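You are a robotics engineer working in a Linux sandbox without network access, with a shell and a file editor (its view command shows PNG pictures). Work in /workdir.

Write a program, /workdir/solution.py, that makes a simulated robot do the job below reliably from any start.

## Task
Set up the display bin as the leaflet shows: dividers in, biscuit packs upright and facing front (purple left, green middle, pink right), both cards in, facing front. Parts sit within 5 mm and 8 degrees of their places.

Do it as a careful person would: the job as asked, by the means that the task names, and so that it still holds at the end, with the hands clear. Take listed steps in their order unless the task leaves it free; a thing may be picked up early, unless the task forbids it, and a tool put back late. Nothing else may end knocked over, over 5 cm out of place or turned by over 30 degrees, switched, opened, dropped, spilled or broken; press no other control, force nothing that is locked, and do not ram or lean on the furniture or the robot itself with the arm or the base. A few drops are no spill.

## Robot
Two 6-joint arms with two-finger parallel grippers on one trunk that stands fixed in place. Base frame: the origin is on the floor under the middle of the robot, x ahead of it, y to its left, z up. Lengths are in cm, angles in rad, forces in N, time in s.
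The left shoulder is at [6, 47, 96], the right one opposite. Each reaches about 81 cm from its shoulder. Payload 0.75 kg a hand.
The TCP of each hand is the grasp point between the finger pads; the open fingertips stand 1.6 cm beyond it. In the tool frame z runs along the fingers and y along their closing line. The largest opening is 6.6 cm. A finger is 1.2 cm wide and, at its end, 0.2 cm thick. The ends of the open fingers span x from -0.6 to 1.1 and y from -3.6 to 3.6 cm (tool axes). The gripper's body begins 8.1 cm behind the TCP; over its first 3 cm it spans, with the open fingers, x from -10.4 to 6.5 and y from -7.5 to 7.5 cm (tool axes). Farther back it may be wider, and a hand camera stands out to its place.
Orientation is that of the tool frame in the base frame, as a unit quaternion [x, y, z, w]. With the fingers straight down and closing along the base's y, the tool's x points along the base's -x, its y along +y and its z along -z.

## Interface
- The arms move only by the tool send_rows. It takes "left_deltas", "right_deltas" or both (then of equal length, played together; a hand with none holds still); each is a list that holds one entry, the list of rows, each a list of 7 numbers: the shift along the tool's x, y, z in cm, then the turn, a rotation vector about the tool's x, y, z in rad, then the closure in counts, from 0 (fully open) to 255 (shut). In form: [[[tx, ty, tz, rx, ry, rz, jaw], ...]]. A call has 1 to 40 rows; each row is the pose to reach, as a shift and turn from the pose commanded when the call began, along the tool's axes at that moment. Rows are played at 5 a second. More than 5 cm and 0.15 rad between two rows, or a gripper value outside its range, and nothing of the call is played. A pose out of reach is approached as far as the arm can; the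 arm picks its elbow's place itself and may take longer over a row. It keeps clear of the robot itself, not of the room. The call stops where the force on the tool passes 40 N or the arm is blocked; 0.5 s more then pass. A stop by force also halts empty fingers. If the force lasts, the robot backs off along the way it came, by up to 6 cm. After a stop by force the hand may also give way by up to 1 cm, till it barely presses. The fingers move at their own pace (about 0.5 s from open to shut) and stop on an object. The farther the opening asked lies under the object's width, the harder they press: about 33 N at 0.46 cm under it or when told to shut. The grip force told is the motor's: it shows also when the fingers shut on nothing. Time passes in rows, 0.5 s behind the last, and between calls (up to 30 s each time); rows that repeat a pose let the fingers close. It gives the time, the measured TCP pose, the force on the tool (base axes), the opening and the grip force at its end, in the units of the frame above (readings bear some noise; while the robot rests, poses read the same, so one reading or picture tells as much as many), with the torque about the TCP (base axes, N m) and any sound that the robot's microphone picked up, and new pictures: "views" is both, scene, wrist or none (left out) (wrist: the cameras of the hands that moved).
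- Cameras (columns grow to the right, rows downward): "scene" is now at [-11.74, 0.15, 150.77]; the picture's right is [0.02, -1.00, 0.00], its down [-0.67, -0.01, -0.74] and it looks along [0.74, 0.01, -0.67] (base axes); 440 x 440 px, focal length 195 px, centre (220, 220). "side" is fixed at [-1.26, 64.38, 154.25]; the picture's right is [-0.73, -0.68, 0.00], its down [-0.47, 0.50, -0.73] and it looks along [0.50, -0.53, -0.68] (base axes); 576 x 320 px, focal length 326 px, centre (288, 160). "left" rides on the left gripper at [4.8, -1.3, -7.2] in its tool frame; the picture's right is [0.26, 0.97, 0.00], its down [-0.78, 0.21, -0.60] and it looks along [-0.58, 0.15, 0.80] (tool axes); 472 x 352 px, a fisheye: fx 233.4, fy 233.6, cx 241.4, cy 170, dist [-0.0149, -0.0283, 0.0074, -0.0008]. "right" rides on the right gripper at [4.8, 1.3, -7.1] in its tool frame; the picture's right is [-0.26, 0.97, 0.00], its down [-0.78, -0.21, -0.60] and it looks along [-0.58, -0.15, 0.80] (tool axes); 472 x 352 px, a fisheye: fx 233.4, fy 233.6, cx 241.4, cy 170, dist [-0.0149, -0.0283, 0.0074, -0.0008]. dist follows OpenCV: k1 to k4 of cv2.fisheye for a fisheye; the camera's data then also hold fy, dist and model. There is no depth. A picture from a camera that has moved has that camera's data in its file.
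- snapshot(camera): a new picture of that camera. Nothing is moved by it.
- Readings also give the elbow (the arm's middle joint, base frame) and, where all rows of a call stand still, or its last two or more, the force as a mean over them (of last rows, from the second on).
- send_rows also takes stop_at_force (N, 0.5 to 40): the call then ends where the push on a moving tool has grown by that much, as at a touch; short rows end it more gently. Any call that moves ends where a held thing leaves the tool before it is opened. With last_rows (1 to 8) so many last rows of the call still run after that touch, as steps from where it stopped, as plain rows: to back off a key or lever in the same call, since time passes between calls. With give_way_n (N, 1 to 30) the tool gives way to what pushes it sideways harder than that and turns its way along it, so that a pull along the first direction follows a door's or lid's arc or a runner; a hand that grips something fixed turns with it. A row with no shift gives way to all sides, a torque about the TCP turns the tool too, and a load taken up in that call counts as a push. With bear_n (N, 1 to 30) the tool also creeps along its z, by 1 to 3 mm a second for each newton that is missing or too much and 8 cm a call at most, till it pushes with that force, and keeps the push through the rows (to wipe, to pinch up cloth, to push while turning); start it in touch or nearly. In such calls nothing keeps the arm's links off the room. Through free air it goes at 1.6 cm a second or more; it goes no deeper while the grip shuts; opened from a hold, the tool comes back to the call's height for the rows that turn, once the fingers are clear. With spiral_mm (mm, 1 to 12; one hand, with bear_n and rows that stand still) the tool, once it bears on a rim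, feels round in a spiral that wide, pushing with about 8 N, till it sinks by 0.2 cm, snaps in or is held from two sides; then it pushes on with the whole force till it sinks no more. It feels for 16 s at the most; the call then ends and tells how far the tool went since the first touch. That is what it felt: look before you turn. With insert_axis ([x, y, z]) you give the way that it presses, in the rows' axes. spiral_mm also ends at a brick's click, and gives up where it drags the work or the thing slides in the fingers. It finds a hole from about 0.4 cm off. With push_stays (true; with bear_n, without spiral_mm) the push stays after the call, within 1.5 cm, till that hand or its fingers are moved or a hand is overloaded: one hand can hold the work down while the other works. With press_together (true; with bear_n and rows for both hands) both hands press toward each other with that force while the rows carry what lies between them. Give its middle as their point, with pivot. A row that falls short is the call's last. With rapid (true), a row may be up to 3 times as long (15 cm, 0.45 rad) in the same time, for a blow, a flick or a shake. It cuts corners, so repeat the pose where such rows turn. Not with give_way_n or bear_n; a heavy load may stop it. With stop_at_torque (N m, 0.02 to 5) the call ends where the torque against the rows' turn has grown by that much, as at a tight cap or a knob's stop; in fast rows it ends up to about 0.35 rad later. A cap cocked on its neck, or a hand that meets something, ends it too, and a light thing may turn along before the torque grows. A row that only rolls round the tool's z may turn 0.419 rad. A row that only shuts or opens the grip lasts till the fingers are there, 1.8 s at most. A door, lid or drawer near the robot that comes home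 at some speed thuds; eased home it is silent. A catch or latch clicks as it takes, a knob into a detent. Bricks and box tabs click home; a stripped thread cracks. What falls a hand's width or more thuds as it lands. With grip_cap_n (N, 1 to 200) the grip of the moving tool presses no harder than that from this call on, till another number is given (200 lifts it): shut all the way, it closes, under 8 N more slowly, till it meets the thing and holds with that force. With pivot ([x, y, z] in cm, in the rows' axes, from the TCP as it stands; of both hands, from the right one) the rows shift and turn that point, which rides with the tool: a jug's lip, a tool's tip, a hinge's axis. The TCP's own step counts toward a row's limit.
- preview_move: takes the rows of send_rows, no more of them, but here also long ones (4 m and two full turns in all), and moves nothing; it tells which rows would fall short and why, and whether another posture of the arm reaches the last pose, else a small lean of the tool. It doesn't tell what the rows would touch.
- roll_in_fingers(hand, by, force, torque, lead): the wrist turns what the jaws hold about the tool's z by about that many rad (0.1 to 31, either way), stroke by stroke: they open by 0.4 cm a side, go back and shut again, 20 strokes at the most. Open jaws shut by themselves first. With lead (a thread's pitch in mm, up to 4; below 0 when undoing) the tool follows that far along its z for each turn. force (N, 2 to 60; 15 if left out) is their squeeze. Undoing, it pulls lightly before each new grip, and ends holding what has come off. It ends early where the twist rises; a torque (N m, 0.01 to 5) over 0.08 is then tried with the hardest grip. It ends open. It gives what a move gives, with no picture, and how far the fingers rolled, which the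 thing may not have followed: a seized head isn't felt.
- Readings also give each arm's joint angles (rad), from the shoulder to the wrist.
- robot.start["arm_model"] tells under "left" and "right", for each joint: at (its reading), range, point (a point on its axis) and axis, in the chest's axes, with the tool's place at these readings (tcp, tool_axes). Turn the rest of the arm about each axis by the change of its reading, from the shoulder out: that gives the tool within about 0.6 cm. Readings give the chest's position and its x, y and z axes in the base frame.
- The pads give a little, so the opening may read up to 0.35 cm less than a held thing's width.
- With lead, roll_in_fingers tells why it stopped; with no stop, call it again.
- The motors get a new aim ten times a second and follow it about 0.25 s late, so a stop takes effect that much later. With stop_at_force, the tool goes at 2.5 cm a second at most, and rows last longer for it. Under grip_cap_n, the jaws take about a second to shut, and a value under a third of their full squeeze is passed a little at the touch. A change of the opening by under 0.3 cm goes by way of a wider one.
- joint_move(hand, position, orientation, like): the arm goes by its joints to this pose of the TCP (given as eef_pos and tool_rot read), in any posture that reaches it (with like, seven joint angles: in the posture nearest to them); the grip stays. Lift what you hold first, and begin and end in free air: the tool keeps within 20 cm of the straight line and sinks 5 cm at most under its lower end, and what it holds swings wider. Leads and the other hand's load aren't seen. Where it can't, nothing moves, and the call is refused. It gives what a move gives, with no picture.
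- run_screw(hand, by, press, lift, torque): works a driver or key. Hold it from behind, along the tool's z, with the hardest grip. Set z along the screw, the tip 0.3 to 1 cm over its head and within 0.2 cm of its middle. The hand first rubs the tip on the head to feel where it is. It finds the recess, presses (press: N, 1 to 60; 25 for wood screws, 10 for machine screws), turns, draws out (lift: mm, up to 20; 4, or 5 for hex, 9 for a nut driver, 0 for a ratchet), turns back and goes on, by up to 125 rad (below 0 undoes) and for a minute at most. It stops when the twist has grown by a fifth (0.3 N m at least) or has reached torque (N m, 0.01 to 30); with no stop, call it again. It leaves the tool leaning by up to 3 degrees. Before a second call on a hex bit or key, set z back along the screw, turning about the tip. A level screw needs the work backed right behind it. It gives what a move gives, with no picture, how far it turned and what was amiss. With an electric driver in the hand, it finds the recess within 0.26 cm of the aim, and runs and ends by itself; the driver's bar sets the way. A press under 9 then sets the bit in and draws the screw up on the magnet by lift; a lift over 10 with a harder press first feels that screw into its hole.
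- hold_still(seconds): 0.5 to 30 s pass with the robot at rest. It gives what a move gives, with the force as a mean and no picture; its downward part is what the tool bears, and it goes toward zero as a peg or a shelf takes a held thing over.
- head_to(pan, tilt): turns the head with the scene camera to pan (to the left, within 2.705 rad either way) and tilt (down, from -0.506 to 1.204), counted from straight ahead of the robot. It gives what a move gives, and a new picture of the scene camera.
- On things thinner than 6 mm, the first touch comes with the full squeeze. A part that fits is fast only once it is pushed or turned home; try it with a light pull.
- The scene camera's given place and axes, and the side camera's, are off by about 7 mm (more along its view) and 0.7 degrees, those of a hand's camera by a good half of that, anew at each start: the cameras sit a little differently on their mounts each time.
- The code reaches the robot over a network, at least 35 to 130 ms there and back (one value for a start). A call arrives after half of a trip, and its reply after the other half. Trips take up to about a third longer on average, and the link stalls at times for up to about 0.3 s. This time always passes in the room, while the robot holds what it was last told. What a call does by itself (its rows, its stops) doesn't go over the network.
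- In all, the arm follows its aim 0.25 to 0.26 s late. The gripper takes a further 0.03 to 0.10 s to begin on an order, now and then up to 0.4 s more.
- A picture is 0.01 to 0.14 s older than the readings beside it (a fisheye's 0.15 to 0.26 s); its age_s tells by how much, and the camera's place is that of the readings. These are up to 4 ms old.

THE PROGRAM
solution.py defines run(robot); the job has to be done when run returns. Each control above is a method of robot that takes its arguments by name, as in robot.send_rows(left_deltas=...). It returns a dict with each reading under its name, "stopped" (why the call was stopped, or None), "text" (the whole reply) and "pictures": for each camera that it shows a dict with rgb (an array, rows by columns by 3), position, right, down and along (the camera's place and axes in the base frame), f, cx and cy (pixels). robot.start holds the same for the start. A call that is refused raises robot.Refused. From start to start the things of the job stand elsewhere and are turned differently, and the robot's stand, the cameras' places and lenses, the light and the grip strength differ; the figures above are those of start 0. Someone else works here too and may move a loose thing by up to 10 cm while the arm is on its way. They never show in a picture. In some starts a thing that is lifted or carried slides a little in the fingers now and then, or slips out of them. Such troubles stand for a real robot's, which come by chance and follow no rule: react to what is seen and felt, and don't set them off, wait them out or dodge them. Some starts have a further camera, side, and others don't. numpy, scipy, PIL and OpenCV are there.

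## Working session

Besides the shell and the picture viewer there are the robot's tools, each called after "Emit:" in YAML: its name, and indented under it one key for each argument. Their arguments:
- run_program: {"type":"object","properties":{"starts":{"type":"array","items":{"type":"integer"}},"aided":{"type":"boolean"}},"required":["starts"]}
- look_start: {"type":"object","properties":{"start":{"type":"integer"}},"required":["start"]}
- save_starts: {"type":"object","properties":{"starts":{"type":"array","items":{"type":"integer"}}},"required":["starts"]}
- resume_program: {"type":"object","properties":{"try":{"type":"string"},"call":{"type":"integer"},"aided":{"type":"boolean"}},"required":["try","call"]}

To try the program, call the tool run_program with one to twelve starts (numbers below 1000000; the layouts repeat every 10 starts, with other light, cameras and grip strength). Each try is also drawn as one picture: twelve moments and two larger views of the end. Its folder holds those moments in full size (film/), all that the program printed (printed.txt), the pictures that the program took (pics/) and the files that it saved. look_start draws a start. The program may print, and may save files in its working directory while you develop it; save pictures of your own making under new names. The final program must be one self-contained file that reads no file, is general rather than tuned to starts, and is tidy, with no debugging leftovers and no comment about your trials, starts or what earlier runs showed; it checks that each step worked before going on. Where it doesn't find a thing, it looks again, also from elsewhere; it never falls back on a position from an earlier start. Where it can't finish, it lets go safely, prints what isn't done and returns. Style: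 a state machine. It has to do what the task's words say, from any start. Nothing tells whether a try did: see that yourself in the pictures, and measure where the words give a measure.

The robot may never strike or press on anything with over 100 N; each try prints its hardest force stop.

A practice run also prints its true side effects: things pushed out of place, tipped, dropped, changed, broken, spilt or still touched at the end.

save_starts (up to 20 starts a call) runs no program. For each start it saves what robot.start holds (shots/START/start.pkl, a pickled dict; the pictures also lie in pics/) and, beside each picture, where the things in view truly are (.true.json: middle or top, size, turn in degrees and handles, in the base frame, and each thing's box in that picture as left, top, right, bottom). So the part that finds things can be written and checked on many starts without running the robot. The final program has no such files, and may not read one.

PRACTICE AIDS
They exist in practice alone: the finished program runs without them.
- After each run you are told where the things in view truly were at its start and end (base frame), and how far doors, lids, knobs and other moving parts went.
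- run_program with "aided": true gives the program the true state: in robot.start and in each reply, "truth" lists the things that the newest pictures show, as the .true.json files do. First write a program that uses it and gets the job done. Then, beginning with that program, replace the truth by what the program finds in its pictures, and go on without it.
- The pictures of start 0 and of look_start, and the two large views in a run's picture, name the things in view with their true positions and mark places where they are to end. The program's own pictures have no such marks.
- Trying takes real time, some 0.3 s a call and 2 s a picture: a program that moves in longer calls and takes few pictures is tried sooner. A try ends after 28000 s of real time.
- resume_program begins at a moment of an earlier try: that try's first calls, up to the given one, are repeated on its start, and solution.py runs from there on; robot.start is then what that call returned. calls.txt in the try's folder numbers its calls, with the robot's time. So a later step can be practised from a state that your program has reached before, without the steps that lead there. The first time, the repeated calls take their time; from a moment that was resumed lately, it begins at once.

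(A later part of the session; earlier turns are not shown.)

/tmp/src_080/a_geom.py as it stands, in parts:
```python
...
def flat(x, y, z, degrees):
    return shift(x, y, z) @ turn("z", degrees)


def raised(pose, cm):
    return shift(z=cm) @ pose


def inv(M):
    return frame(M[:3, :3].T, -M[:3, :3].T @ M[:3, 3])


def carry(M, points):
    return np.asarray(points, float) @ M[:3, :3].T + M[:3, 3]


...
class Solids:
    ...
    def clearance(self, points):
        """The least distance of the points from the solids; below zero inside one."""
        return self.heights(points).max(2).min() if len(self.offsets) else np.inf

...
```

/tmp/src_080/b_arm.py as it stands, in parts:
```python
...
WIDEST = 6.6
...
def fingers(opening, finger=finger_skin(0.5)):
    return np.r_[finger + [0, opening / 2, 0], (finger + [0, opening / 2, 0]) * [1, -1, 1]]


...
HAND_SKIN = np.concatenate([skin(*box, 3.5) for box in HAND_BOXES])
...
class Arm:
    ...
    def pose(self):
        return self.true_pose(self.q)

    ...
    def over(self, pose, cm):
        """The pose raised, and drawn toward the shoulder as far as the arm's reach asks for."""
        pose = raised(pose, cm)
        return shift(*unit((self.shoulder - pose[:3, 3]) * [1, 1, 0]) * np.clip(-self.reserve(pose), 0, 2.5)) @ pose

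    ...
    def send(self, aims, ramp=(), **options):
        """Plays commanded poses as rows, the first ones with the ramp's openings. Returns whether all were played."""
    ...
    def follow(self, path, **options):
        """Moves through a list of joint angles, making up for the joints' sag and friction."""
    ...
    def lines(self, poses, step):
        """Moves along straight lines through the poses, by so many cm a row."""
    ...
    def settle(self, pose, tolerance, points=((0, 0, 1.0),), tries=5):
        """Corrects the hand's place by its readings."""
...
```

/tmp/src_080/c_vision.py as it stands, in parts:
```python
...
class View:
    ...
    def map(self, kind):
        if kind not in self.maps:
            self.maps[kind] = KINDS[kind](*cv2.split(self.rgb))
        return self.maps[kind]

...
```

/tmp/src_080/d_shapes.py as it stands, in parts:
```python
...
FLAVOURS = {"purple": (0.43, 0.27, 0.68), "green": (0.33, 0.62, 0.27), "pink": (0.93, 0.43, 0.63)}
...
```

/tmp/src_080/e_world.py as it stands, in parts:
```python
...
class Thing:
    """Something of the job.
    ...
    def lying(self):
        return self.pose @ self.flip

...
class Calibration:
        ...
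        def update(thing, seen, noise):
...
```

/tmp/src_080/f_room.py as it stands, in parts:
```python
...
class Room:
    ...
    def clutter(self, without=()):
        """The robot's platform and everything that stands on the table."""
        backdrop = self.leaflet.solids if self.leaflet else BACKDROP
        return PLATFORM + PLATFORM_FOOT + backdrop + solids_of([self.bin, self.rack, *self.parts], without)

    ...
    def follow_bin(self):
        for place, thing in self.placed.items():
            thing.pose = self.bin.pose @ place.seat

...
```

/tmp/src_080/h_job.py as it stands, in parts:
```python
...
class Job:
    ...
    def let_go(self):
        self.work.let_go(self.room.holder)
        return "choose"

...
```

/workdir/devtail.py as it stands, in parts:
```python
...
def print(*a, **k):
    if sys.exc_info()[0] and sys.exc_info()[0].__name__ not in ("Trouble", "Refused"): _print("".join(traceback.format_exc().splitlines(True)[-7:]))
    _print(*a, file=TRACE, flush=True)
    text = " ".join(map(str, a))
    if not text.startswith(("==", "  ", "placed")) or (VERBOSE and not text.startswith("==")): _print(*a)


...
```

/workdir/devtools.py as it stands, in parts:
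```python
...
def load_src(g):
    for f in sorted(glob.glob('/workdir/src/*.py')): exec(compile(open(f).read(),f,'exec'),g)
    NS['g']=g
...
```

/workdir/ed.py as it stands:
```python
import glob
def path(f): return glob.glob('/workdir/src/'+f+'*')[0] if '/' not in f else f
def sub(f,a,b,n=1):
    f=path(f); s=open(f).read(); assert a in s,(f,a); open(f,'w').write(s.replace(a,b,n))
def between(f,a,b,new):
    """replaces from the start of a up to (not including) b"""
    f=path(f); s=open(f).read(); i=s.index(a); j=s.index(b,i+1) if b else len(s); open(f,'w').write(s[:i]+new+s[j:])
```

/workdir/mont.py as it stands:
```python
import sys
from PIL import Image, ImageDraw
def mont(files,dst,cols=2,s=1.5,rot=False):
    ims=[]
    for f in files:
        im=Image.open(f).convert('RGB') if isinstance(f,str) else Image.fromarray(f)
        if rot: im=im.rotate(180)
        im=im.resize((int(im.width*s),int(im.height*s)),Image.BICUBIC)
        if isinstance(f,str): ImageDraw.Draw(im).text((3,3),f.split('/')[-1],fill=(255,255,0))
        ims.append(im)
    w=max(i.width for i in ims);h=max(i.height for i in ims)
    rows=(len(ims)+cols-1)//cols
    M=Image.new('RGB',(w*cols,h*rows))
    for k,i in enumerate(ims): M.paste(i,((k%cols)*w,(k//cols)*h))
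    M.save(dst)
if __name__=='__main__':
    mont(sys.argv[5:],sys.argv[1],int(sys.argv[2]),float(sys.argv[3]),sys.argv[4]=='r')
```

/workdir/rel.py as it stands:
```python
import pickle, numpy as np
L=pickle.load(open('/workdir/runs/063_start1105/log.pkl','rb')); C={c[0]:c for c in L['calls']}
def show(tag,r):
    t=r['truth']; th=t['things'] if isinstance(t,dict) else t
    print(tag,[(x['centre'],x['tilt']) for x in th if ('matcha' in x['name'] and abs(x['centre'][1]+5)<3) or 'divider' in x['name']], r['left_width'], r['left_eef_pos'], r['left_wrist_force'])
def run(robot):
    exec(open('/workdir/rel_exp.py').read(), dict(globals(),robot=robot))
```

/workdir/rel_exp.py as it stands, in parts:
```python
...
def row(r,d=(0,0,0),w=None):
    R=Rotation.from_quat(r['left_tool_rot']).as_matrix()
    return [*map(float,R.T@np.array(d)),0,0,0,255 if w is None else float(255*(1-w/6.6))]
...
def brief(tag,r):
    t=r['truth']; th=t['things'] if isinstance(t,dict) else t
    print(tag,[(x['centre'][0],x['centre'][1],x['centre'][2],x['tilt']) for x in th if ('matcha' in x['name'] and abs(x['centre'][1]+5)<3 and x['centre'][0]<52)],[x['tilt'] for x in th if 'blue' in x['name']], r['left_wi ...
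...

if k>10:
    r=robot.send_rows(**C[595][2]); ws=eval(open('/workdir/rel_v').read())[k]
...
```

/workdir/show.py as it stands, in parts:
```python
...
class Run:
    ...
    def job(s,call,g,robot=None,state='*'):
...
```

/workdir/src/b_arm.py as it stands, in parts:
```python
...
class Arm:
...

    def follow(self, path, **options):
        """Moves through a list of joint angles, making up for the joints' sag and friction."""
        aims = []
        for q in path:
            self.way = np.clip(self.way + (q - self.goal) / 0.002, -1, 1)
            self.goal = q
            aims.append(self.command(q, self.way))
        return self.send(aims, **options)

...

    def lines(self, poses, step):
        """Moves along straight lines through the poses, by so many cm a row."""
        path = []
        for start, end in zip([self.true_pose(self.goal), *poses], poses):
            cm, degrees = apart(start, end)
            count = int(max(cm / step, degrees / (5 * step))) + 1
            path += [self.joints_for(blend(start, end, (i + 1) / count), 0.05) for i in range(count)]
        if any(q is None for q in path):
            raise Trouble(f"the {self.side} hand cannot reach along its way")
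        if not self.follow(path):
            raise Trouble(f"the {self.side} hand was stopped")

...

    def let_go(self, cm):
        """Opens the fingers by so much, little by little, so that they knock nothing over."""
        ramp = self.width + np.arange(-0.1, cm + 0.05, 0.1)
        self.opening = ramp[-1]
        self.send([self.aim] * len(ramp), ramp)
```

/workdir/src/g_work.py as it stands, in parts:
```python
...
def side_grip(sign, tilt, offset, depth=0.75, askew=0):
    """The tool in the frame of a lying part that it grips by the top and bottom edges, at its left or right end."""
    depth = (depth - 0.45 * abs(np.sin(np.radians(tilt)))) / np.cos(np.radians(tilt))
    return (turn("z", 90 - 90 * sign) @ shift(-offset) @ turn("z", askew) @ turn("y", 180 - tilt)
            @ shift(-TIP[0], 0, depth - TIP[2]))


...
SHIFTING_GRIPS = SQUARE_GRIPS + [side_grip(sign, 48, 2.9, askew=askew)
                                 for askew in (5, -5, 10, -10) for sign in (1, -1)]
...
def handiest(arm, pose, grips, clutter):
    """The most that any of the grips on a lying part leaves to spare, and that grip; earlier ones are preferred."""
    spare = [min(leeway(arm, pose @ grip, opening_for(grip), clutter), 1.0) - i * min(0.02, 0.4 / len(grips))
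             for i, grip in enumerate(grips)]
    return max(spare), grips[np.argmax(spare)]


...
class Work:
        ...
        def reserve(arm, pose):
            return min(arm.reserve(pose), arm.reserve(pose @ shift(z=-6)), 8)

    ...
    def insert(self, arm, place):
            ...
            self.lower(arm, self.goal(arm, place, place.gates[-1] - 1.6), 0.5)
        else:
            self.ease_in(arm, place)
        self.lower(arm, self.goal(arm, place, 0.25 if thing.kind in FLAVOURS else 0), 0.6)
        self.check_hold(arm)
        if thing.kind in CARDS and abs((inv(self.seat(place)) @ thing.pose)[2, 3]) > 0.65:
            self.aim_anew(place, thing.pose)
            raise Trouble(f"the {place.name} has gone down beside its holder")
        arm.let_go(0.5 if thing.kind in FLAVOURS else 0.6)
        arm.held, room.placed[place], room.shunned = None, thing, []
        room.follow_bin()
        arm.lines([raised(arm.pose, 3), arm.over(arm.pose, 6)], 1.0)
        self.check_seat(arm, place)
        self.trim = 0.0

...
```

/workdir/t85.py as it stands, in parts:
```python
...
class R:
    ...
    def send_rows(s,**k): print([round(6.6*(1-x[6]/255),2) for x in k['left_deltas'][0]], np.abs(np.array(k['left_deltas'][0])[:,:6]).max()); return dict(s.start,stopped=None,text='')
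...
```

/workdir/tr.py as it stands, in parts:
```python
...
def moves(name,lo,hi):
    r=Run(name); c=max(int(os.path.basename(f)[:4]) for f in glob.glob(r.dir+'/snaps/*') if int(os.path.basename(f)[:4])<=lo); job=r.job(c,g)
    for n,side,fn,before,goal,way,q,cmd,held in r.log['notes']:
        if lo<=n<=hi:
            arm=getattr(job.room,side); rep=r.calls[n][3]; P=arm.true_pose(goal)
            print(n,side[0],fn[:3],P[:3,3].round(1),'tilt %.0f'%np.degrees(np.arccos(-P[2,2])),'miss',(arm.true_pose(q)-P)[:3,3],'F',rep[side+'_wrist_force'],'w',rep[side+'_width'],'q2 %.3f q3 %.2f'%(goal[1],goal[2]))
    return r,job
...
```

View /workdir/v/rel.png

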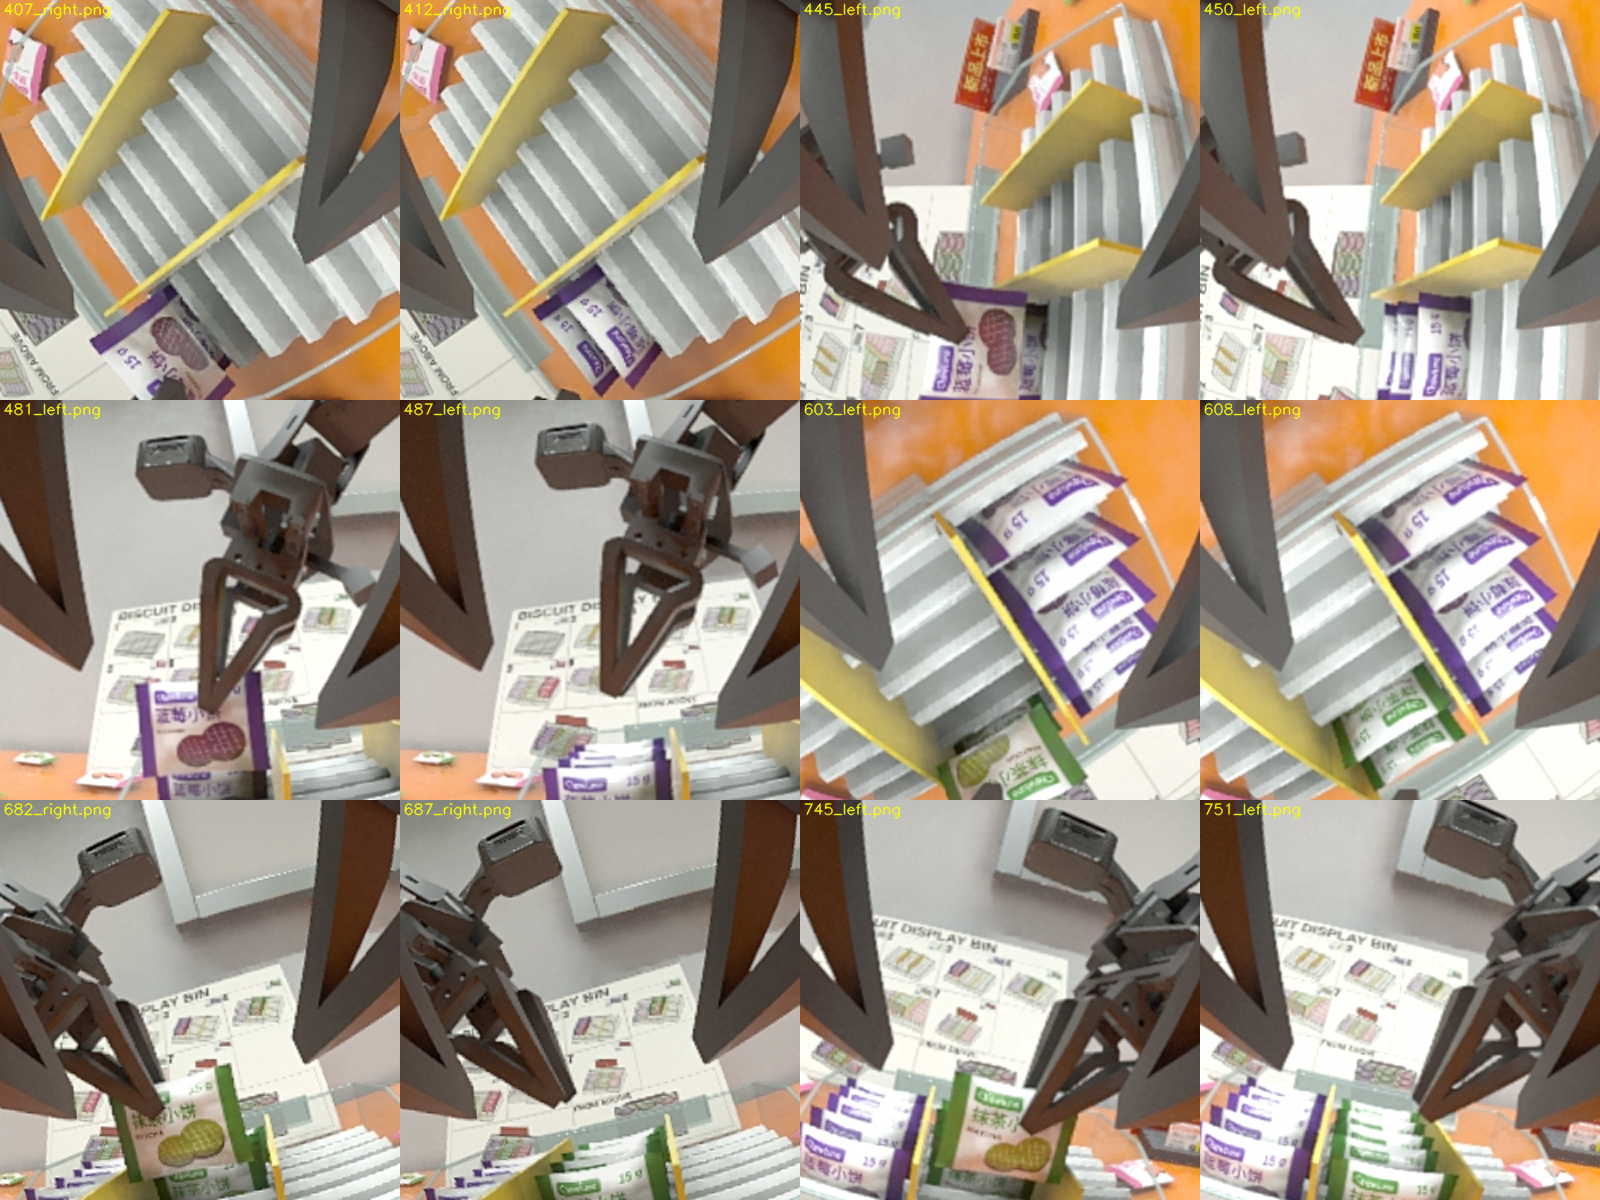

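```bash
cd /workdir && cat > solution.py <<'EOF'
import numpy as np
def run(robot):
    open('/workdir/rel_n').read()
    J=lambda w: float(255*(1-w/6.6))
    for side in ('left','right'):
        def go(rows,**k): return robot.send_rows(**{side+'_deltas':[rows]},**k)
        def test(tag,rows,n=2):
            out=[]
            for i in range(n):
                t=go([[0]*6+[255]],grip_cap_n=8)['time']; r=go(rows); out.append('%.2fs w%.2f'%(r['time']-t-0.2*len(rows),r[side+'_width']))
                if i==0 and tag=='still ramp': print(r['text'][:300].replace('\n',' | '))
            print(side,tag,out)
        for w in (0.2,0.33,0.42,0.6): test('step %.2f'%w,[[0]*6+[J(w)]])
        R=[0.0,0.1,0.2,0.3,0.4,0.5]
        test('still ramp',[[0]*6+[J(w)] for w in R])
        for e in (0.01,0.06):
            test('wiggle %.2f'%e,[[e*(i%2==0),0,0,0,0,0,J(w)] for i,w in enumerate(R)])
        test('still ramp+move',[[0]*6+[J(w)] for w in R]+[[0,0,-1,0,0,0,J(.5)],[0,0,0,0,0,0,J(.5)]])
        test('move only',[[0,0,-1,0,0,0,255],[0,0,0,0,0,0,255]],1)
        test('move + 0.2',[[0,0,-1,0,0,0,J(.2)],[0,0,0,0,0,0,J(.2)]])
EOF
```

```text
(no output)
```

Emit:
resume_program:
  try: "080_start2000"
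  call: 2

```text
start 2000: the program ran to its end; ended at 106 s after 76 calls; force stops 0; side effects: none; picture: runs/081_start2000/film.png
truly, at the start (base frame, cm): bin divider middle [72.4, -35.4, 77.6], turned -90.0 degrees; bin divider middle [75.4, -35.4, 77.6], turned -90.0 degrees; price ticket middle [69.2, -35.5, 77.0], turned -90.0 degrees; header card middle [78.4, -35.4, 78.2], turned -90.0 degrees; blueberry biscuit pack middle [59.7, -44.3, 75.0], turned -117.0 degrees; blueberry biscuit pack middle [41.5, 21.9, 75.0], turned -100.0 degrees; blueberry biscuit pack middle [63.7, 31.8, 75.0], turned -56.0 degrees; blueberry biscuit pack middle [33.4, -33.4, 75.0], turned -134.0 degrees; blueberry biscuit pack middle [54.2, 20.1, 75.0], turned -110.0 degrees; matcha biscuit pack middle [46.8, -32.9, 75.0], turned -99.0 degrees; matcha biscuit pack middle [52.2, 31.8, 75.0], turned -94.0 degrees; matcha biscuit pack middle [48.6, -47.6, 75.0], turned -101.0 degrees; matcha biscuit pack middle [52.5, 48.5, 75.0], turned -94.0 degrees; matcha biscuit pack middle [77.4, 39.0, 75.0], turned -92.0 degrees; strawberry biscuit pack middle [42.9, 32.2, 75.0], turned -93.0 degrees; strawberry biscuit pack middle [41.6, -19.9, 75.0], turned -70.0 degrees
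truly, at the end (base frame, cm): bin divider middle [72.4, -35.4, 77.6], turned -90.0 degrees; bin divider middle [75.4, -35.4, 77.6], turned -90.0 degrees; price ticket middle [69.2, -35.5, 77.0], turned -90.0 degrees; header card middle [78.4, -35.4, 78.2], turned -90.0 degrees; blueberry biscuit pack middle [59.7, -44.3, 75.0], turned -117.0 degrees; blueberry biscuit pack middle [41.5, 21.9, 75.0], turned -100.0 degrees; blueberry biscuit pack middle [63.7, 31.8, 75.0], turned -56.0 degrees; blueberry biscuit pack middle [33.4, -33.4, 75.0], turned -134.0 degrees; blueberry biscuit pack middle [54.2, 20.1, 75.0], turned -110.0 degrees; matcha biscuit pack middle [46.8, -32.9, 75.0], turned -99.0 degrees; matcha biscuit pack middle [52.2, 31.8, 75.0], turned -94.0 degrees; matcha biscuit pack middle [48.6, -47.6, 75.0], turned -101.0 degrees; matcha biscuit pack middle [52.5, 48.5, 75.0], turned -94.0 degrees; matcha biscuit pack middle [77.4, 39.0, 75.0], turned -92.0 degrees; strawberry biscuit pack middle [42.9, 32.2, 75.0], turned -93.0 degrees; strawberry biscuit pack middle [41.6, -19.9, 75.0], turned -70.0 degrees
left step 0.20 ['1.00s w0.20', '0.80s w0.20']
left step 0.33 ['0.80s w0.40', '1.20s w0.40']
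left step 0.42 ['0.70s w0.40', '0.60s w0.40']
left step 0.60 ['0.70s w0.59', '0.80s w0.59']
time: 27.7 | left_eef_pos: [36.39, 43.99, 101.46] | left_tool_rot: [0.051, 0.996, -0.003, 0.071] | left_wrist_force: [0.2, 0.0, 0.2] | left_mean force: [0.93, -0.09, 0.03] | left_ft_torque: [-0.03, 0.06, 0.01] | left_width: 0.4 | left_gripper_force: 0.0 | left_joint angles: [0.099, -0.255, 0.0, 2.004, -0.002, 1.253
left still ramp ['0.70s w0.40', '0.60s w0.40']
left wiggle 0.01 ['1.00s w0.40', '1.20s w0.40']
left wiggle 0.06 ['0.70s w0.40', '0.60s w0.40']
left still ramp+move ['0.70s w0.40', '0.60s w0.40']
left move only ['0.50s w0.00']
left move + 0.2 ['1.10s w0.27', '0.50s w0.20']
right step 0.20 ['1.10s w0.20', '1.30s w0.20']
right step 0.33 ['1.10s w0.40', '0.60s w0.40']
right step 0.42 ['1.10s w0.40', '0.70s w0.40']
right step 0.60 ['0.60s w0.59', '0.70s w0.59']
time: 79.7 | left_eef_pos: [36.38, 44.01, 101.61] | left_tool_rot: [0.05, 0.996, -0.001, 0.073] | left_wrist_force: [-0.3, -0.1, 0.1] | left_mean force: [-0.19, -0.1, 0.43] | left_ft_torque: [-0.03, -0.01, 0.04] | left_width: 0.2 | left_gripper_force: 0.0 | left_joint angles: [0.101, -0.258, 0.0, 2.002, -0.005, 1.2
right still ramp ['0.80s w0.40', '0.60s w0.40']
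right wiggle 0.01 ['1.00s w0.40', '0.60s w0.40']
right wiggle 0.06 ['0.60s w0.40', '0.60s w0.40']
right still ramp+move ['0.70s w0.40', '0.60s w0.40']
right move only ['0.50s w0.00']
right move + 0.2 ['0.60s w0.20', '0.50s w0.20']
```

```bash
cd /workdir && python - <<'EOF'
s=open('rel_exp.py').read(); s=s[:s.index('if k>10:')]
s+='''
def test(r,tag,ws,moves=None):
    t=r['time']; rows=[row(r,(0,0,0) if moves is None else (0,0,moves[i]),w=w) for i,w in enumerate(ws)]
    r=robot.send_rows(left_deltas=[rows]); th=r['truth']; th=th['things'] if isinstance(th,dict) else th
    print('%-22s extra %.1f w %.2f'%(tag,r['time']-t-0.2*len(ws)-0.5,r['left_width']),[(x['centre'][0],x['tilt']) for x in th if 'matcha' in x['name'] and abs(x['centre'][1]+5)<3 and x['centre'][0]<52],r['left_eef_pos'][0::2])
    return r
def shut(r): return robot.send_rows(left_deltas=[[row(r)]],grip_cap_n=8)
if k>10:
    r=robot.send_rows(**C[595][2]); exec(open('/workdir/rel_v').read())
'''
open('rel_exp.py','w').write(s)
open('rel_v','w').write('''
F=lambda a,b,s=.1: list(np.arange(a,b+.01,s))
r=test(r,'1.6..2.4',F(1.6,2.4))
for i in range(2):
    for tag,ws in (('step .42',[2.46]),('1.6..2.5',F(1.6,2.5)),('2.1..2.5',F(2.1,2.5)),('1.7 2.1 2.5',[1.7,2.1,2.5]),('1.7..2.5+hold',F(1.7,2.5)+[2.5]*2),('1.94..2.54',F(1.94,2.54))):
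        r=test(shut(r),tag,ws)
r=test(r,'+0.15',[2.69]); r=test(r,'-0.2',[2.49])
for w in (2.8,3.1,3.4,3.7,4.0): r=test(r,'to %.1f'%w,[w])
''')
EOF
cp rel.py solution.py
```

```text
(no output)
```

Emit:
resume_program:
  try: "063_start1105"
  call: 594
  aided: true

```text
start 1105: the program ran to its end; ended at 1177 s after 33 calls; force stops 0; side effects: none; picture: runs/082_start1105/film.png
truly, at the start (base frame, cm): bin divider middle [65.7, -36.3, 77.6], turned -98.0 degrees; bin divider middle [68.7, -36.7, 77.6], turned -98.0 degrees; price ticket middle [62.6, -35.9, 77.0], turned -98.0 degrees; header card middle [71.7, -37.1, 78.2], turned -98.0 degrees; blueberry biscuit pack middle [66.0, -53.1, 75.0], turned 118.0 degrees; blueberry biscuit pack middle [35.5, 9.8, 75.0], turned -62.0 degrees; blueberry biscuit pack middle [63.5, 28.0, 75.0], turned -92.0 degrees; blueberry biscuit pack middle [32.7, -31.2, 75.0], turned -129.0 degrees; blueberry biscuit pack middle [45.7, 15.6, 75.0], turned -75.0 degrees; matcha biscuit pack middle [51.7, -36.8, 75.0], turned -76.0 degrees; matcha biscuit pack middle [55.5, 21.0, 75.0], turned -94.0 degrees; matcha biscuit pack middle [53.3, -53.9, 75.0], turned -56.0 degrees; matcha biscuit pack middle [52.4, 34.7, 75.0], turned -81.0 degrees; matcha biscuit pack middle [64.6, 41.6, 75.0], turned -96.0 degrees; strawberry biscuit pack middle [43.3, 28.7, 75.0], turned -92.0 degrees; strawberry biscuit pack middle [45.6, -25.3, 75.0], turned -90.0 degrees
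truly, at the end (base frame, cm): bin divider middle [47.6, -0.9, 77.5], turned -179.0 degrees; bin divider middle [47.8, -9.7, 77.5], turned -179.0 degrees; price ticket middle [57.9, -35.7, 77.0], turned -100.0 degrees; header card middle [67.3, -37.3, 78.2], turned -100.0 degrees; blueberry biscuit pack middle [41.0, 3.4, 77.3], turned -89.0 degrees; blueberry biscuit pack middle [44.3, 3.1, 77.3], turned -89.0 degrees; blueberry biscuit pack middle [50.7, 3.4, 77.3], turned -89.0 degrees; blueberry biscuit pack middle [53.8, 3.4, 77.3], turned -89.0 degrees; blueberry biscuit pack middle [47.4, 3.4, 77.3], turned -89.0 degrees; matcha biscuit pack middle [41.1, -38.7, 75.0], turned -91.0 degrees; matcha biscuit pack middle [54.0, -5.2, 77.3], turned -89.0 degrees; matcha biscuit pack middle [47.6, -5.4, 77.3], turned -89.0 degrees; matcha biscuit pack middle [51.1, -5.0, 77.2], turned -89.0 degrees; matcha biscuit pack middle [64.6, 41.6, 75.0], turned -96.0 degrees; strawberry biscuit pack middle [43.3, 28.7, 75.0], turned -92.0 degrees; strawberry biscuit pack middle [45.6, -25.3, 75.0], turned -90.0 degrees
variant 15
1.6..2.4               extra 0.8 w 2.37 [(47.6, 91), (50.9, 85)] [48.04, 81.0]
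step .42               extra 0.3 w 2.44 [(47.6, 90), (50.9, 85)] [48.05, 80.93]
1.6..2.5               extra 1.2 w 2.52 [(47.6, 89), (50.9, 84)] [48.1, 80.74]
2.1..2.5               extra 1.2 w 2.52 [(47.6, 89), (51.0, 83)] [48.05, 80.72]
1.7 2.1 2.5            extra 1.3 w 3.00 [(47.6, 89), (51.0, 83)] [48.06, 80.92]
1.7..2.5+hold          extra 1.3 w 2.48 [(47.6, 89), (51.0, 82)] [48.0, 80.66]
1.94..2.54             extra 1.3 w 2.52 [(47.6, 90), (51.0, 82)] [48.01, 80.46]
step .42               extra 1.3 w 2.89 [(47.6, 90), (51.1, 79)] [48.0, 80.57]
1.6..2.5               extra 1.3 w 2.44 [(47.6, 90), (51.1, 79)] [48.06, 80.64]
2.1..2.5               extra 1.2 w 2.55 [(47.6, 89), (51.1, 79)] [48.02, 80.71]
1.7 2.1 2.5            extra 1.5 w 2.52 [(47.6, 90), (51.1, 79)] [48.12, 80.6]
1.7..2.5+hold          extra 1.0 w 2.41 [(47.6, 89), (51.1, 79)] [48.08, 80.54]
1.94..2.54             extra 0.5 w 2.55 [(47.6, 90), (51.1, 78)] [47.99, 80.55]
+0.15                  extra 0.3 w 2.96 [(47.6, 90), (51.1, 78)] [47.94, 80.62]
-0.2                   extra 0.2 w 2.44 [(47.6, 90), (51.1, 78)] [47.92, 80.64]
to 2.8                 extra 0.6 w 2.74 [(47.6, 90), (51.1, 78)] [47.93, 80.67]
to 3.1                 extra 0.7 w 3.15 [(47.6, 90), (51.1, 78)] [48.07, 80.65]
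to 3.4                 extra 0.6 w 3.40 [(47.6, 90), (51.1, 77)] [47.96, 80.6]
to 3.7                 extra 0.7 w 3.74 [(47.6, 90), (51.1, 77)] [47.88, 80.64]
to 4.0                 extra 0.1 w 4.03 [(47.6, 90), (51.1, 77)] [47.92, 80.6]
```

```bash
cd /workdir && python - <<'EOF'
open('rel_v','w').write('''
F=lambda a,b,s=.1: list(np.arange(a,b+.01,s))
def cyc(r,tag,ws,wig,first=False):
    n=len(ws); r=test(r if first else shut(r),tag,ws+[ws[-1]]*5,[wig*(i%2==0) for i in range(n+3)]+[1.5,3.0])
    return robot.send_rows(left_deltas=[[row(r,(0,0,-z),w=3.0) for z in (1.5,2.5,3.0)]])
r=cyc(r,'still ramp',F(1.9,2.5),0,True)
for i in range(3):
    for tag,ws,wig in (('still ramp',F(1.9,2.5),0),('wiggle .06 ramp',F(1.9,2.5),.06),('still step',[2.47],0),('wiggle .15 ramp',F(1.9,2.5),.15)):
        r=cyc(r,tag,ws,wig)
''')
EOF
```

```text
(no output)
```

Emit:
resume_program:
  try: "063_start1105"
  call: 594
  aided: true

```text
start 1105: the program ran to its end; ended at 1192 s after 39 calls; force stops 0; side effects: w matcha3 is still touched; picture: runs/083_start1105/film.png
truly, at the start (base frame, cm): bin divider middle [65.7, -36.3, 77.6], turned -98.0 degrees; bin divider middle [68.7, -36.7, 77.6], turned -98.0 degrees; price ticket middle [62.6, -35.9, 77.0], turned -98.0 degrees; header card middle [71.7, -37.1, 78.2], turned -98.0 degrees; blueberry biscuit pack middle [66.0, -53.1, 75.0], turned 118.0 degrees; blueberry biscuit pack middle [35.5, 9.8, 75.0], turned -62.0 degrees; blueberry biscuit pack middle [63.5, 28.0, 75.0], turned -92.0 degrees; blueberry biscuit pack middle [32.7, -31.2, 75.0], turned -129.0 degrees; blueberry biscuit pack middle [45.7, 15.6, 75.0], turned -75.0 degrees; matcha biscuit pack middle [51.7, -36.8, 75.0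], turned -76.0 degrees; matcha biscuit pack middle [55.5, 21.0, 75.0], turned -94.0 degrees; matcha biscuit pack middle [53.3, -53.9, 75.0], turned -56.0 degrees; matcha biscuit pack middle [52.4, 34.7, 75.0], turned -81.0 degrees; matcha biscuit pack middle [64.6, 41.6, 75.0], turned -96.0 degrees; strawberry biscuit pack middle [43.3, 28.7, 75.0], turned -92.0 degrees; strawberry biscuit pack middle [45.6, -25.3, 75.0], turned -90.0 degrees
truly, at the end (base frame, cm): bin divider middle [47.6, -0.9, 77.5], turned -179.0 degrees; bin divider middle [47.8, -9.6, 77.5], turned -179.0 degrees; price ticket middle [57.9, -35.7, 77.0], turned -100.0 degrees; header card middle [67.3, -37.3, 78.2], turned -100.0 degrees; blueberry biscuit pack middle [41.0, 3.4, 77.3], turned -89.0 degrees; blueberry biscuit pack middle [44.3, 3.1, 77.3], turned -89.0 degrees; blueberry biscuit pack middle [50.7, 3.4, 77.3], turned -89.0 degrees; blueberry biscuit pack middle [53.8, 3.4, 77.3], turned -89.0 degrees; blueberry biscuit pack middle [47.4, 3.4, 77.3], turned -89.0 degrees; matcha biscuit pack middle [41.1, -38.7, 75.0], turned -91.0 degrees; matcha biscuit pack middle [54.0, -5.2, 77.3], turned -89.0 degrees; matcha biscuit pack middle [47.9, -5.6, 77.2], turned -89.0 degrees; matcha biscuit pack middle [51.1, -5.1, 77.2], turned -89.0 degrees; matcha biscuit pack middle [64.6, 41.6, 75.0], turned -96.0 degrees; strawberry biscuit pack middle [43.3, 28.7, 75.0], turned -92.0 degrees; strawberry biscuit pack middle [45.6, -25.3, 75.0], turned -90.0 degrees
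variant 16
still ramp             extra 0.7 w 2.48 [(47.5, 93), (50.9, 85)] [47.7, 81.56]
still ramp             extra 0.7 w 2.52 [(47.6, 91), (50.9, 84)] [47.8, 81.67]
wiggle .06 ramp        extra 1.0 w 2.55 [(47.7, 87), (51.1, 76)] [47.94, 81.61]
still step             extra 0.2 w 2.52 [(47.6, 85), (51.1, 76)] [47.98, 81.66]
wiggle .15 ramp        extra 0.3 w 2.55 [(47.9, 78), (51.1, 75)] [48.19, 82.17]
still ramp             extra 0.7 w 2.52 [(47.8, 78), (51.1, 75)] [48.17, 82.07]
wiggle .06 ramp        extra 0.7 w 2.44 [(47.6, 86), (51.1, 71)] [47.97, 81.53]
still step             extra 0.8 w 2.59 [(47.9, 80), (51.1, 71)] [48.24, 81.8]
wiggle .15 ramp        extra 0.2 w 2.48 [(47.7, 81), (51.1, 70)] [48.19, 81.56]
still ramp             extra 0.7 w 2.48 [(47.8, 78), (51.1, 70)] [48.22, 81.7]
wiggle .06 ramp        extra 0.5 w 2.44 [(47.8, 75), (51.1, 70)] [48.41, 81.36]
still step             extra 0.3 w 2.48 [(47.9, 75), (51.1, 70)] [48.5, 81.48]
wiggle .15 ramp        extra 0.2 w 2.48 [(47.9, 70), (51.1, 70)] [48.71, 82.19]
```

```bash
cd /workdir && python - <<'EOF'
open('rel_v','w').write('''
ws=list(r['left_width']+np.arange(-0.1,0.55,0.1)); ws+=[ws[-1]]
rows=[row(r,(0,0,0.15*(i%2==0)),w=w) for i,w in enumerate(ws)]
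up_=copy.deepcopy(C[597][2]['left_deltas'][0])
for x in up_: x[6]=rows[-1][6]
t=r['time']; r=robot.send_rows(left_deltas=[rows+up_]); brief('extra %.1f'%(r['time']-t-0.2*len(rows+up_)-0.5),r)
for n in (2,3,4,5):
    r=robot.send_rows(left_deltas=[[row(r,w=2.0)]])
    t=r['time']; r=robot.send_rows(left_deltas=[[row(r,(0,0,0.15*(i%2==0)),w=2.1+.1*i) for i in range(n)]]); print(n,r['left_width'],round(r['time']-t-.2*n-.5,1))
''')
from ed import *
between('b','    def let_go(self, cm):',None,'''    def let_go(self, cm):
        """Opens the fingers by so much, little by little so that they knock nothing over, and draws the hand up.

        The rows twitch within the joints' friction, since in rows that stand still the fingers may swing wider.
        """
        ramp = np.minimum(np.arange(-0.1, cm + 0.15, 0.1), cm) + self.width
        lead = [raised(self.aim, 0.15 * (row % 2 == 0)) for row in range(len(ramp))]
        self.opening = ramp[-1]
        self.lines([raised(self.pose, 3), self.over(self.pose, 6)], 1.0, lead=lead, ramp=ramp)


''')
sub('b','''    def follow(self, path, **options):
        """Moves through a list of joint angles, making up for the joints' sag and friction."""
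        aims = []''','''    def follow(self, path, lead=(), **options):
        """Moves through a list of joint angles, making up for the joints' sag and friction, after any leading aims."""
        aims = list(lead)''')
sub('b','    def lines(self, poses, step):','    def lines(self, poses, step, **options):')
sub('b','        if not self.follow(path):\n','        if not self.follow(path, **options):\n')
sub('g','''        arm.let_go(0.5 if thing.kind in FLAVOURS else 0.6)
        arm.held, room.placed[place], room.shunned = None, thing, []
        room.follow_bin()
        arm.lines([raised(arm.pose, 3), arm.over(arm.pose, 6)], 1.0)
''','''        arm.held, room.placed[place], room.shunned = None, thing, []
        room.follow_bin()
        arm.let_go(0.55 if thing.kind in FLAVOURS else 0.7)
''')
EOF
grep -n "def take_pack" -A52 src/h_job.py; grep -n "def push_part" -A22 src/h_job.py; grep -n "def shift_pack" -A30 src/h_job.py
```

```text
319:    def take_pack(self):
320-        """Picks the handiest pack of the next flavour, or has it moved to where it can be picked."""
321-        room, options = self.room, []
322-        pickers = [arm.partner for arm in room.arms if self.choices(arm, self.place)]
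323-        for pack in room.packs:
324-            if pack.kind == self.place.kind:
325-                picker = max(pickers, key=lambda arm: arm is room.nearer(pack.pose))
326-                spare, grip = handiest(picker, pack.lying, passing_grips(picker), room.clutter([pack]) + room.top)
327-                across = spare < 0 and picker is not room.nearer(pack.pose)
328-                options.append(((pack.setbacks // 2 + across, -spare), pack, picker, spare, grip))
329-        if not options:
330-            return "search_again"
331-        _, self.part, self.picker, spare, grip = min(options, key=lambda option: option[0])
332-        if spare < 0 or room.cover(self.part):
333-            return "shift_pack"
334-        self.work.pick_pack(self.picker, self.part, grip)
335-        self.failed_passes = 0
336-        return "choose"
337-
338-    def shift_pack(self):
339-        """Picks a pack, or the one that lies on it, in any way, to lay it down elsewhere."""
340-        room = self.room
341-        pack = self.part = room.cover(self.part) or self.part
342-        arm = room.nearer(pack.pose)
343-        spare, grip = handiest(arm, pack.lying, SHIFTING_GRIPS, room.clutter([pack]) + room.top)
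344-        if spare < -min(0.1 + 0.2 * pack.setbacks, 0.55):
345-            return "push_part"
346-        self.work.pick_pack(arm, pack, grip)
347-        return "put_down"
348-
349-    def put_down(self):
350-        arm = self.room.holder
351-        spot = self.work.free_spot(arm, self.picker, Solids()) if self.picker is arm.partner else None
352-        for keep_clear in (self.lanes(), lane(self.bin_goal, [-10.7, -13.3], [30, 13.3], 2.0)):
353-            spot = self.work.free_spot(arm, arm, keep_clear + self.way) if spot is None else spot
354-        if spot is None:
355-            raise Trouble("there is no free spot on the table")
356-        self.work.put_down(arm, spot)
357-        return "choose"
358-
359-    def push_part(self):
360-        """Pushes a part that no grip fits into a better pose, or clears a pack next to it away."""
361-        room, part = self.room, self.part
362-        arm, thought = room.nearer(part.pose), part.pose
363-        if part.kind in FLAVOURS and part.pose[0, 3] < 24:
364-            # The platform may have hidden much of it so far.
365-            room.look_down_at(arm, part)
366-            if part not in room.packs or apart(thought, part.pose)[0] > 0.7:
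367-                return "choose"
368-        by_bin = room.bin.solids.clearance(carry(part.pose, part.skin)) < 8
369-        if part.kind in PLATES and by_bin and not (self.cramped or self.bin_loaded):
370-            self.cramped = True
371-            return "choose"
359:    def push_part(self):
360-        """Pushes a part that no grip fits into a better pose, or clears a pack next to it away."""
361-        room, part = self.room, self.part
362-        arm, thought = room.nearer(part.pose), part.pose
363-        if part.kind in FLAVOURS and part.pose[0, 3] < 24:
364-            # The platform may have hidden much of it so far.
365-            room.look_down_at(arm, part)
366-            if part not in room.packs or apart(thought, part.pose)[0] > 0.7:
367-                return "choose"
368-        by_bin = room.bin.solids.clearance(carry(part.pose, part.skin)) < 8
369-        if part.kind in PLATES and by_bin and not (self.cramped or self.bin_loaded):
370-            self.cramped = True
371-            return "choose"
372-        if part.kind in CARDS and (room.brink is None or room.nearer(room.brink) is not arm):
373-            room.find_brink(arm)
374-            return "choose"
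375-        if self.work.nudge(arm, part, self.lying_cost(arm, part, room.clutter([part]))):
376-            return "choose"
377-        near = [pack for pack in room.packs if pack is not part and apart(pack.pose, part.pose)[0] < part.half[0] + 10
378-                and handiest(room.nearer(pack.pose), pack.lying, SHIFTING_GRIPS, room.clutter([pack]))[0] >= -0.1]
379-        if not near:
380-            raise Trouble(f"a {part.kind} part lies where it cannot be got at")
381-        self.part, self.picker = min(near, key=lambda pack: apart(pack.pose, part.pose)[0]), None
338:    def shift_pack(self):
339-        """Picks a pack, or the one that lies on it, in any way, to lay it down elsewhere."""
340-        room = self.room
341-        pack = self.part = room.cover(self.part) or self.part
342-        arm = room.nearer(pack.pose)
343-        spare, grip = handiest(arm, pack.lying, SHIFTING_GRIPS, room.clutter([pack]) + room.top)
344-        if spare < -min(0.1 + 0.2 * pack.setbacks, 0.55):
345-            return "push_part"
346-        self.work.pick_pack(arm, pack, grip)
347-        return "put_down"
348-
349-    def put_down(self):
350-        arm = self.room.holder
351-        spot = self.work.free_spot(arm, self.picker, Solids()) if self.picker is arm.partner else None
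352-        for keep_clear in (self.lanes(), lane(self.bin_goal, [-10.7, -13.3], [30, 13.3], 2.0)):
353-            spot = self.work.free_spot(arm, arm, keep_clear + self.way) if spot is None else spot
354-        if spot is None:
355-            raise Trouble("there is no free spot on the table")
356-        self.work.put_down(arm, spot)
357-        return "choose"
358-
359-    def push_part(self):
360-        """Pushes a part that no grip fits into a better pose, or clears a pack next to it away."""
361-        room, part = self.room, self.part
362-        arm, thought = room.nearer(part.pose), part.pose
363-        if part.kind in FLAVOURS and part.pose[0, 3] < 24:
364-            # The platform may have hidden much of it so far.
365-            room.look_down_at(arm, part)
366-            if part not in room.packs or apart(thought, part.pose)[0] > 0.7:
367-                return "choose"
368-        by_bin = room.bin.solids.clearance(carry(part.pose, part.skin)) < 8
```

Emit:
resume_program:
  try: "063_start1105"
  call: 594
  aided: true

```text
start 1105: the program ran to its end; ended at 1135 s after 10 calls; force stops 0; side effects: none; picture: runs/084_start1105/film.png
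truly, at the start (base frame, cm): bin divider middle [65.7, -36.3, 77.6], turned -98.0 degrees; bin divider middle [68.7, -36.7, 77.6], turned -98.0 degrees; price ticket middle [62.6, -35.9, 77.0], turned -98.0 degrees; header card middle [71.7, -37.1, 78.2], turned -98.0 degrees; blueberry biscuit pack middle [66.0, -53.1, 75.0], turned 118.0 degrees; blueberry biscuit pack middle [35.5, 9.8, 75.0], turned -62.0 degrees; blueberry biscuit pack middle [63.5, 28.0, 75.0], turned -92.0 degrees; blueberry biscuit pack middle [32.7, -31.2, 75.0], turned -129.0 degrees; blueberry biscuit pack middle [45.7, 15.6, 75.0], turned -75.0 degrees; matcha biscuit pack middle [51.7, -36.8, 75.0], turned -76.0 degrees; matcha biscuit pack middle [55.5, 21.0, 75.0], turned -94.0 degrees; matcha biscuit pack middle [53.3, -53.9, 75.0], turned -56.0 degrees; matcha biscuit pack middle [52.4, 34.7, 75.0], turned -81.0 degrees; matcha biscuit pack middle [64.6, 41.6, 75.0], turned -96.0 degrees; strawberry biscuit pack middle [43.3, 28.7, 75.0], turned -92.0 degrees; strawberry biscuit pack middle [45.6, -25.3, 75.0], turned -90.0 degrees
truly, at the end (base frame, cm): bin divider middle [47.6, -0.9, 77.5], turned -179.0 degrees; bin divider middle [47.8, -9.7, 77.5], turned -179.0 degrees; price ticket middle [57.9, -35.7, 77.0], turned -100.0 degrees; header card middle [67.3, -37.3, 78.2], turned -100.0 degrees; blueberry biscuit pack middle [41.0, 3.4, 77.3], turned -89.0 degrees; blueberry biscuit pack middle [44.3, 3.1, 77.3], turned -89.0 degrees; blueberry biscuit pack middle [50.7, 3.4, 77.3], turned -89.0 degrees; blueberry biscuit pack middle [53.8, 3.4, 77.3], turned -89.0 degrees; blueberry biscuit pack middle [47.4, 3.4, 77.3], turned -89.0 degrees; matcha biscuit pack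 middle [41.1, -38.7, 75.0], turned -91.0 degrees; matcha biscuit pack middle [54.0, -5.2, 77.3], turned -89.0 degrees; matcha biscuit pack middle [47.7, -5.5, 77.3], turned -89.0 degrees; matcha biscuit pack middle [51.1, -5.0, 77.2], turned -90.0 degrees; matcha biscuit pack middle [64.6, 41.6, 75.0], turned -96.0 degrees; strawberry biscuit pack middle [43.3, 28.7, 75.0], turned -92.0 degrees; strawberry biscuit pack middle [45.6, -25.3, 75.0], turned -90.0 degrees
variant 17
extra 0.2 [(47.7, -5.5, 77.3, 86), (51.1, -5.0, 77.2, 76)] [90, 88, 88, 90, 90] 2.52 [47.95, -4.52, 87.0] t1122.2
2 2.22 0.7
3 2.29 0.7
4 2.41 0.6
5 2.52 0.1
```

```bash
cd /workdir && python - <<'EOF'
open('rel_v','w').write('''
ws=list(r['left_width']+np.arange(-0.1,0.55,0.1)); ws+=[ws[-1]]
up_=copy.deepcopy(C[597][2]['left_deltas'][0])
for x in up_: x[6]=float(255*(1-ws[-1]/6.6))
for i in range(4):
    rows=[row(r,w=w) for w in ws]
    t=r['time']; r=robot.send_rows(left_deltas=[rows+up_]); brief('extra %.1f'%(r['time']-t-0.2*len(rows+up_)-0.5),r)
    R=Rotation.from_rotvec(up_[-1][3:6]); back=-R.inv().apply(up_[-1][:3])
    r=robot.send_rows(left_deltas=[[[*map(float,back*p),*[-v*p for v in up_[-1][3:6]],float(255*(1-2.6/6.6))] for p in (.2,.4,.6,.8,.9,1)]]); r=shut(r)
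''')
from ed import *
between('b','    def let_go(self, cm):',None,'''    def let_go(self, cm):
        """Opens the fingers by so much, little by little so that they knock nothing over, and draws the hand up.

        Both are one call, since at the end of a call the fingers may swing wider before they settle.
        """
        ramp = np.minimum(np.arange(-0.1, cm + 0.15, 0.1), cm) + self.width
        self.opening = ramp[-1]
        self.lines([raised(self.pose, 3), self.over(self.pose, 6)], 1.0, ramp=ramp)


''')
sub('b','''    def follow(self, path, lead=(), **options):
        """Moves through a list of joint angles, making up for the joints' sag and friction, after any leading aims."""
        aims = list(lead)''','''    def follow(self, path, ramp=(), **options):
        """Moves through a list of joint angles, making up for the joints' sag and friction.

        Before that it stands still while the fingers go through the ramp's openings.
        """
        aims = [self.aim] * len(ramp)''')
sub('b','        return self.send(aims, **options)','        return self.send(aims, ramp, **options)')
sub('g','0.55 if thing.kind in FLAVOURS else 0.7','0.5 if thing.kind in FLAVOURS else 0.6')
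EOF
cat > t88.py <<'EOF'
from show import *
g={}; load_src(g); globals().update({k:v for k,v in g.items() if k[0]!='_'})
r=Run('063_start1102'); job=r.job(-1,g); room=job.room; arm=room.left
print(room.leaflet and room.leaflet.pose[:3,3], arm.shoulder)
for x,y,h in ((79.7,32.7,-2),(79.7,32.7,-45),(79.7,32.7,-90),(78.5,32.7,-2),(81,33,-10),(79,33,-100)):
    pack=Thing('purple',flat(x,y,room.table+1.03,h)); cl=room.clutter()+room.top
    print(x,y,h,'handiest %.2f'%handiest(arm,pack.lying,SHIFTING_GRIPS,cl)[0],end=' | ')
    for tilt,off in ((48,2.9),(48,3.3),(54,2.9),(54,3.3),(58,3.3),(62,3.3)):
        v=[]
        for s in (1,-1):
            P=pack.lying@side_grip(s,tilt,off); v.append((min(arm.reserve(P),9),arm.reserve(raised(P,7)),cl.clearance(carry(P,HAND_SKIN))-.5,2*cl.clearance(carry(P,fingers(WIDEST)))+.4))
        print('%d/%.1f:'%(tilt,off),np.round(max(v),1),end=' ')
    print()
EOF
timeout 60 python t88.py
```

```text
[71.8   4.39 74.05] [ 6. 47. 96.]
79.7 32.7 -2 handiest 0.14 | 48/2.9: [0.1 2.7 0.7 0.8] 48/3.3: [0.7 3.1 0.7 0.8] 54/2.9: [-1.8  0.2 -0.3  0.8] 54/3.3: [-2.  -0.1 -0.3  0.8] 58/3.3: [-2.4 -2.  -1.   0.8] 62/3.3: [-0.8 -1.9 -1.6  0.8] 
79.7 32.7 -45 handiest -4.03 | 48/2.9: [-9.3 -5.8  0.7  0.8] 48/3.3: [-9.3 -4.2  0.7  0.8] 54/2.9: [-7.6 -1.9 -0.3  0.8] 54/3.3: [-6.3 -1.1 -0.3  0.8] 58/3.3: [-5.7 -0.5 -1.   0.8] 62/3.3: [-5.7 -0.3 -1.6  0.8] 
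79.7 32.7 -90 handiest -11.95 | 48/2.9: [-14.3 -14.    0.7   0.8] 48/3.3: [-14.3 -14.    0.7   0.8] 54/2.9: [-14.6 -14.1  -0.3   0.8] 54/3.3: [-14.6 -14.1  -0.3   0.8] 58/3.3: [-14.8 -14.2  -1.    0.8] 62/3.3: [-15.  -14.4  -1.6   0.8] 
78.5 32.7 -2 handiest 0.54 | 48/2.9: [0.8 3.7 0.7 0.8] 48/3.3: [0.4 3.2 0.7 0.8] 54/2.9: [-2.3 -0.7 -0.3  0.8] 54/3.3: [-2.4 -1.  -0.3  0.8] 58/3.3: [-1.9 -2.2 -1.   0.8] 62/3.3: [ 0.2 -1.4 -1.6  0.8] 
81 33 -10 handiest -1.56 | 48/2.9: [-1.4  1.8  0.7  0.8] 48/3.3: [-0.7  2.2  0.7  0.8] 54/2.9: [-3.5 -0.7 -0.3  0.8] 54/3.3: [-4.1 -1.2 -0.3  0.8] 58/3.3: [-7.5 -5.  -1.   0.8] 62/3.3: [-10.7  -7.1  -1.6   0.8] 
79 33 -100 handiest -14.43 | 48/2.9: [-16.8 -16.5   0.7   0.8] 48/3.3: [-16.8 -16.6   0.7   0.8] 54/2.9: [-17.2 -16.8  -0.3   0.8] 54/3.3: [-17.3 -16.9  -0.3   0.8] 58/3.3: [-17.7 -17.1  -1.    0.8] 62/3.3: [-18.  -17.4  -1.6   0.8] 
```

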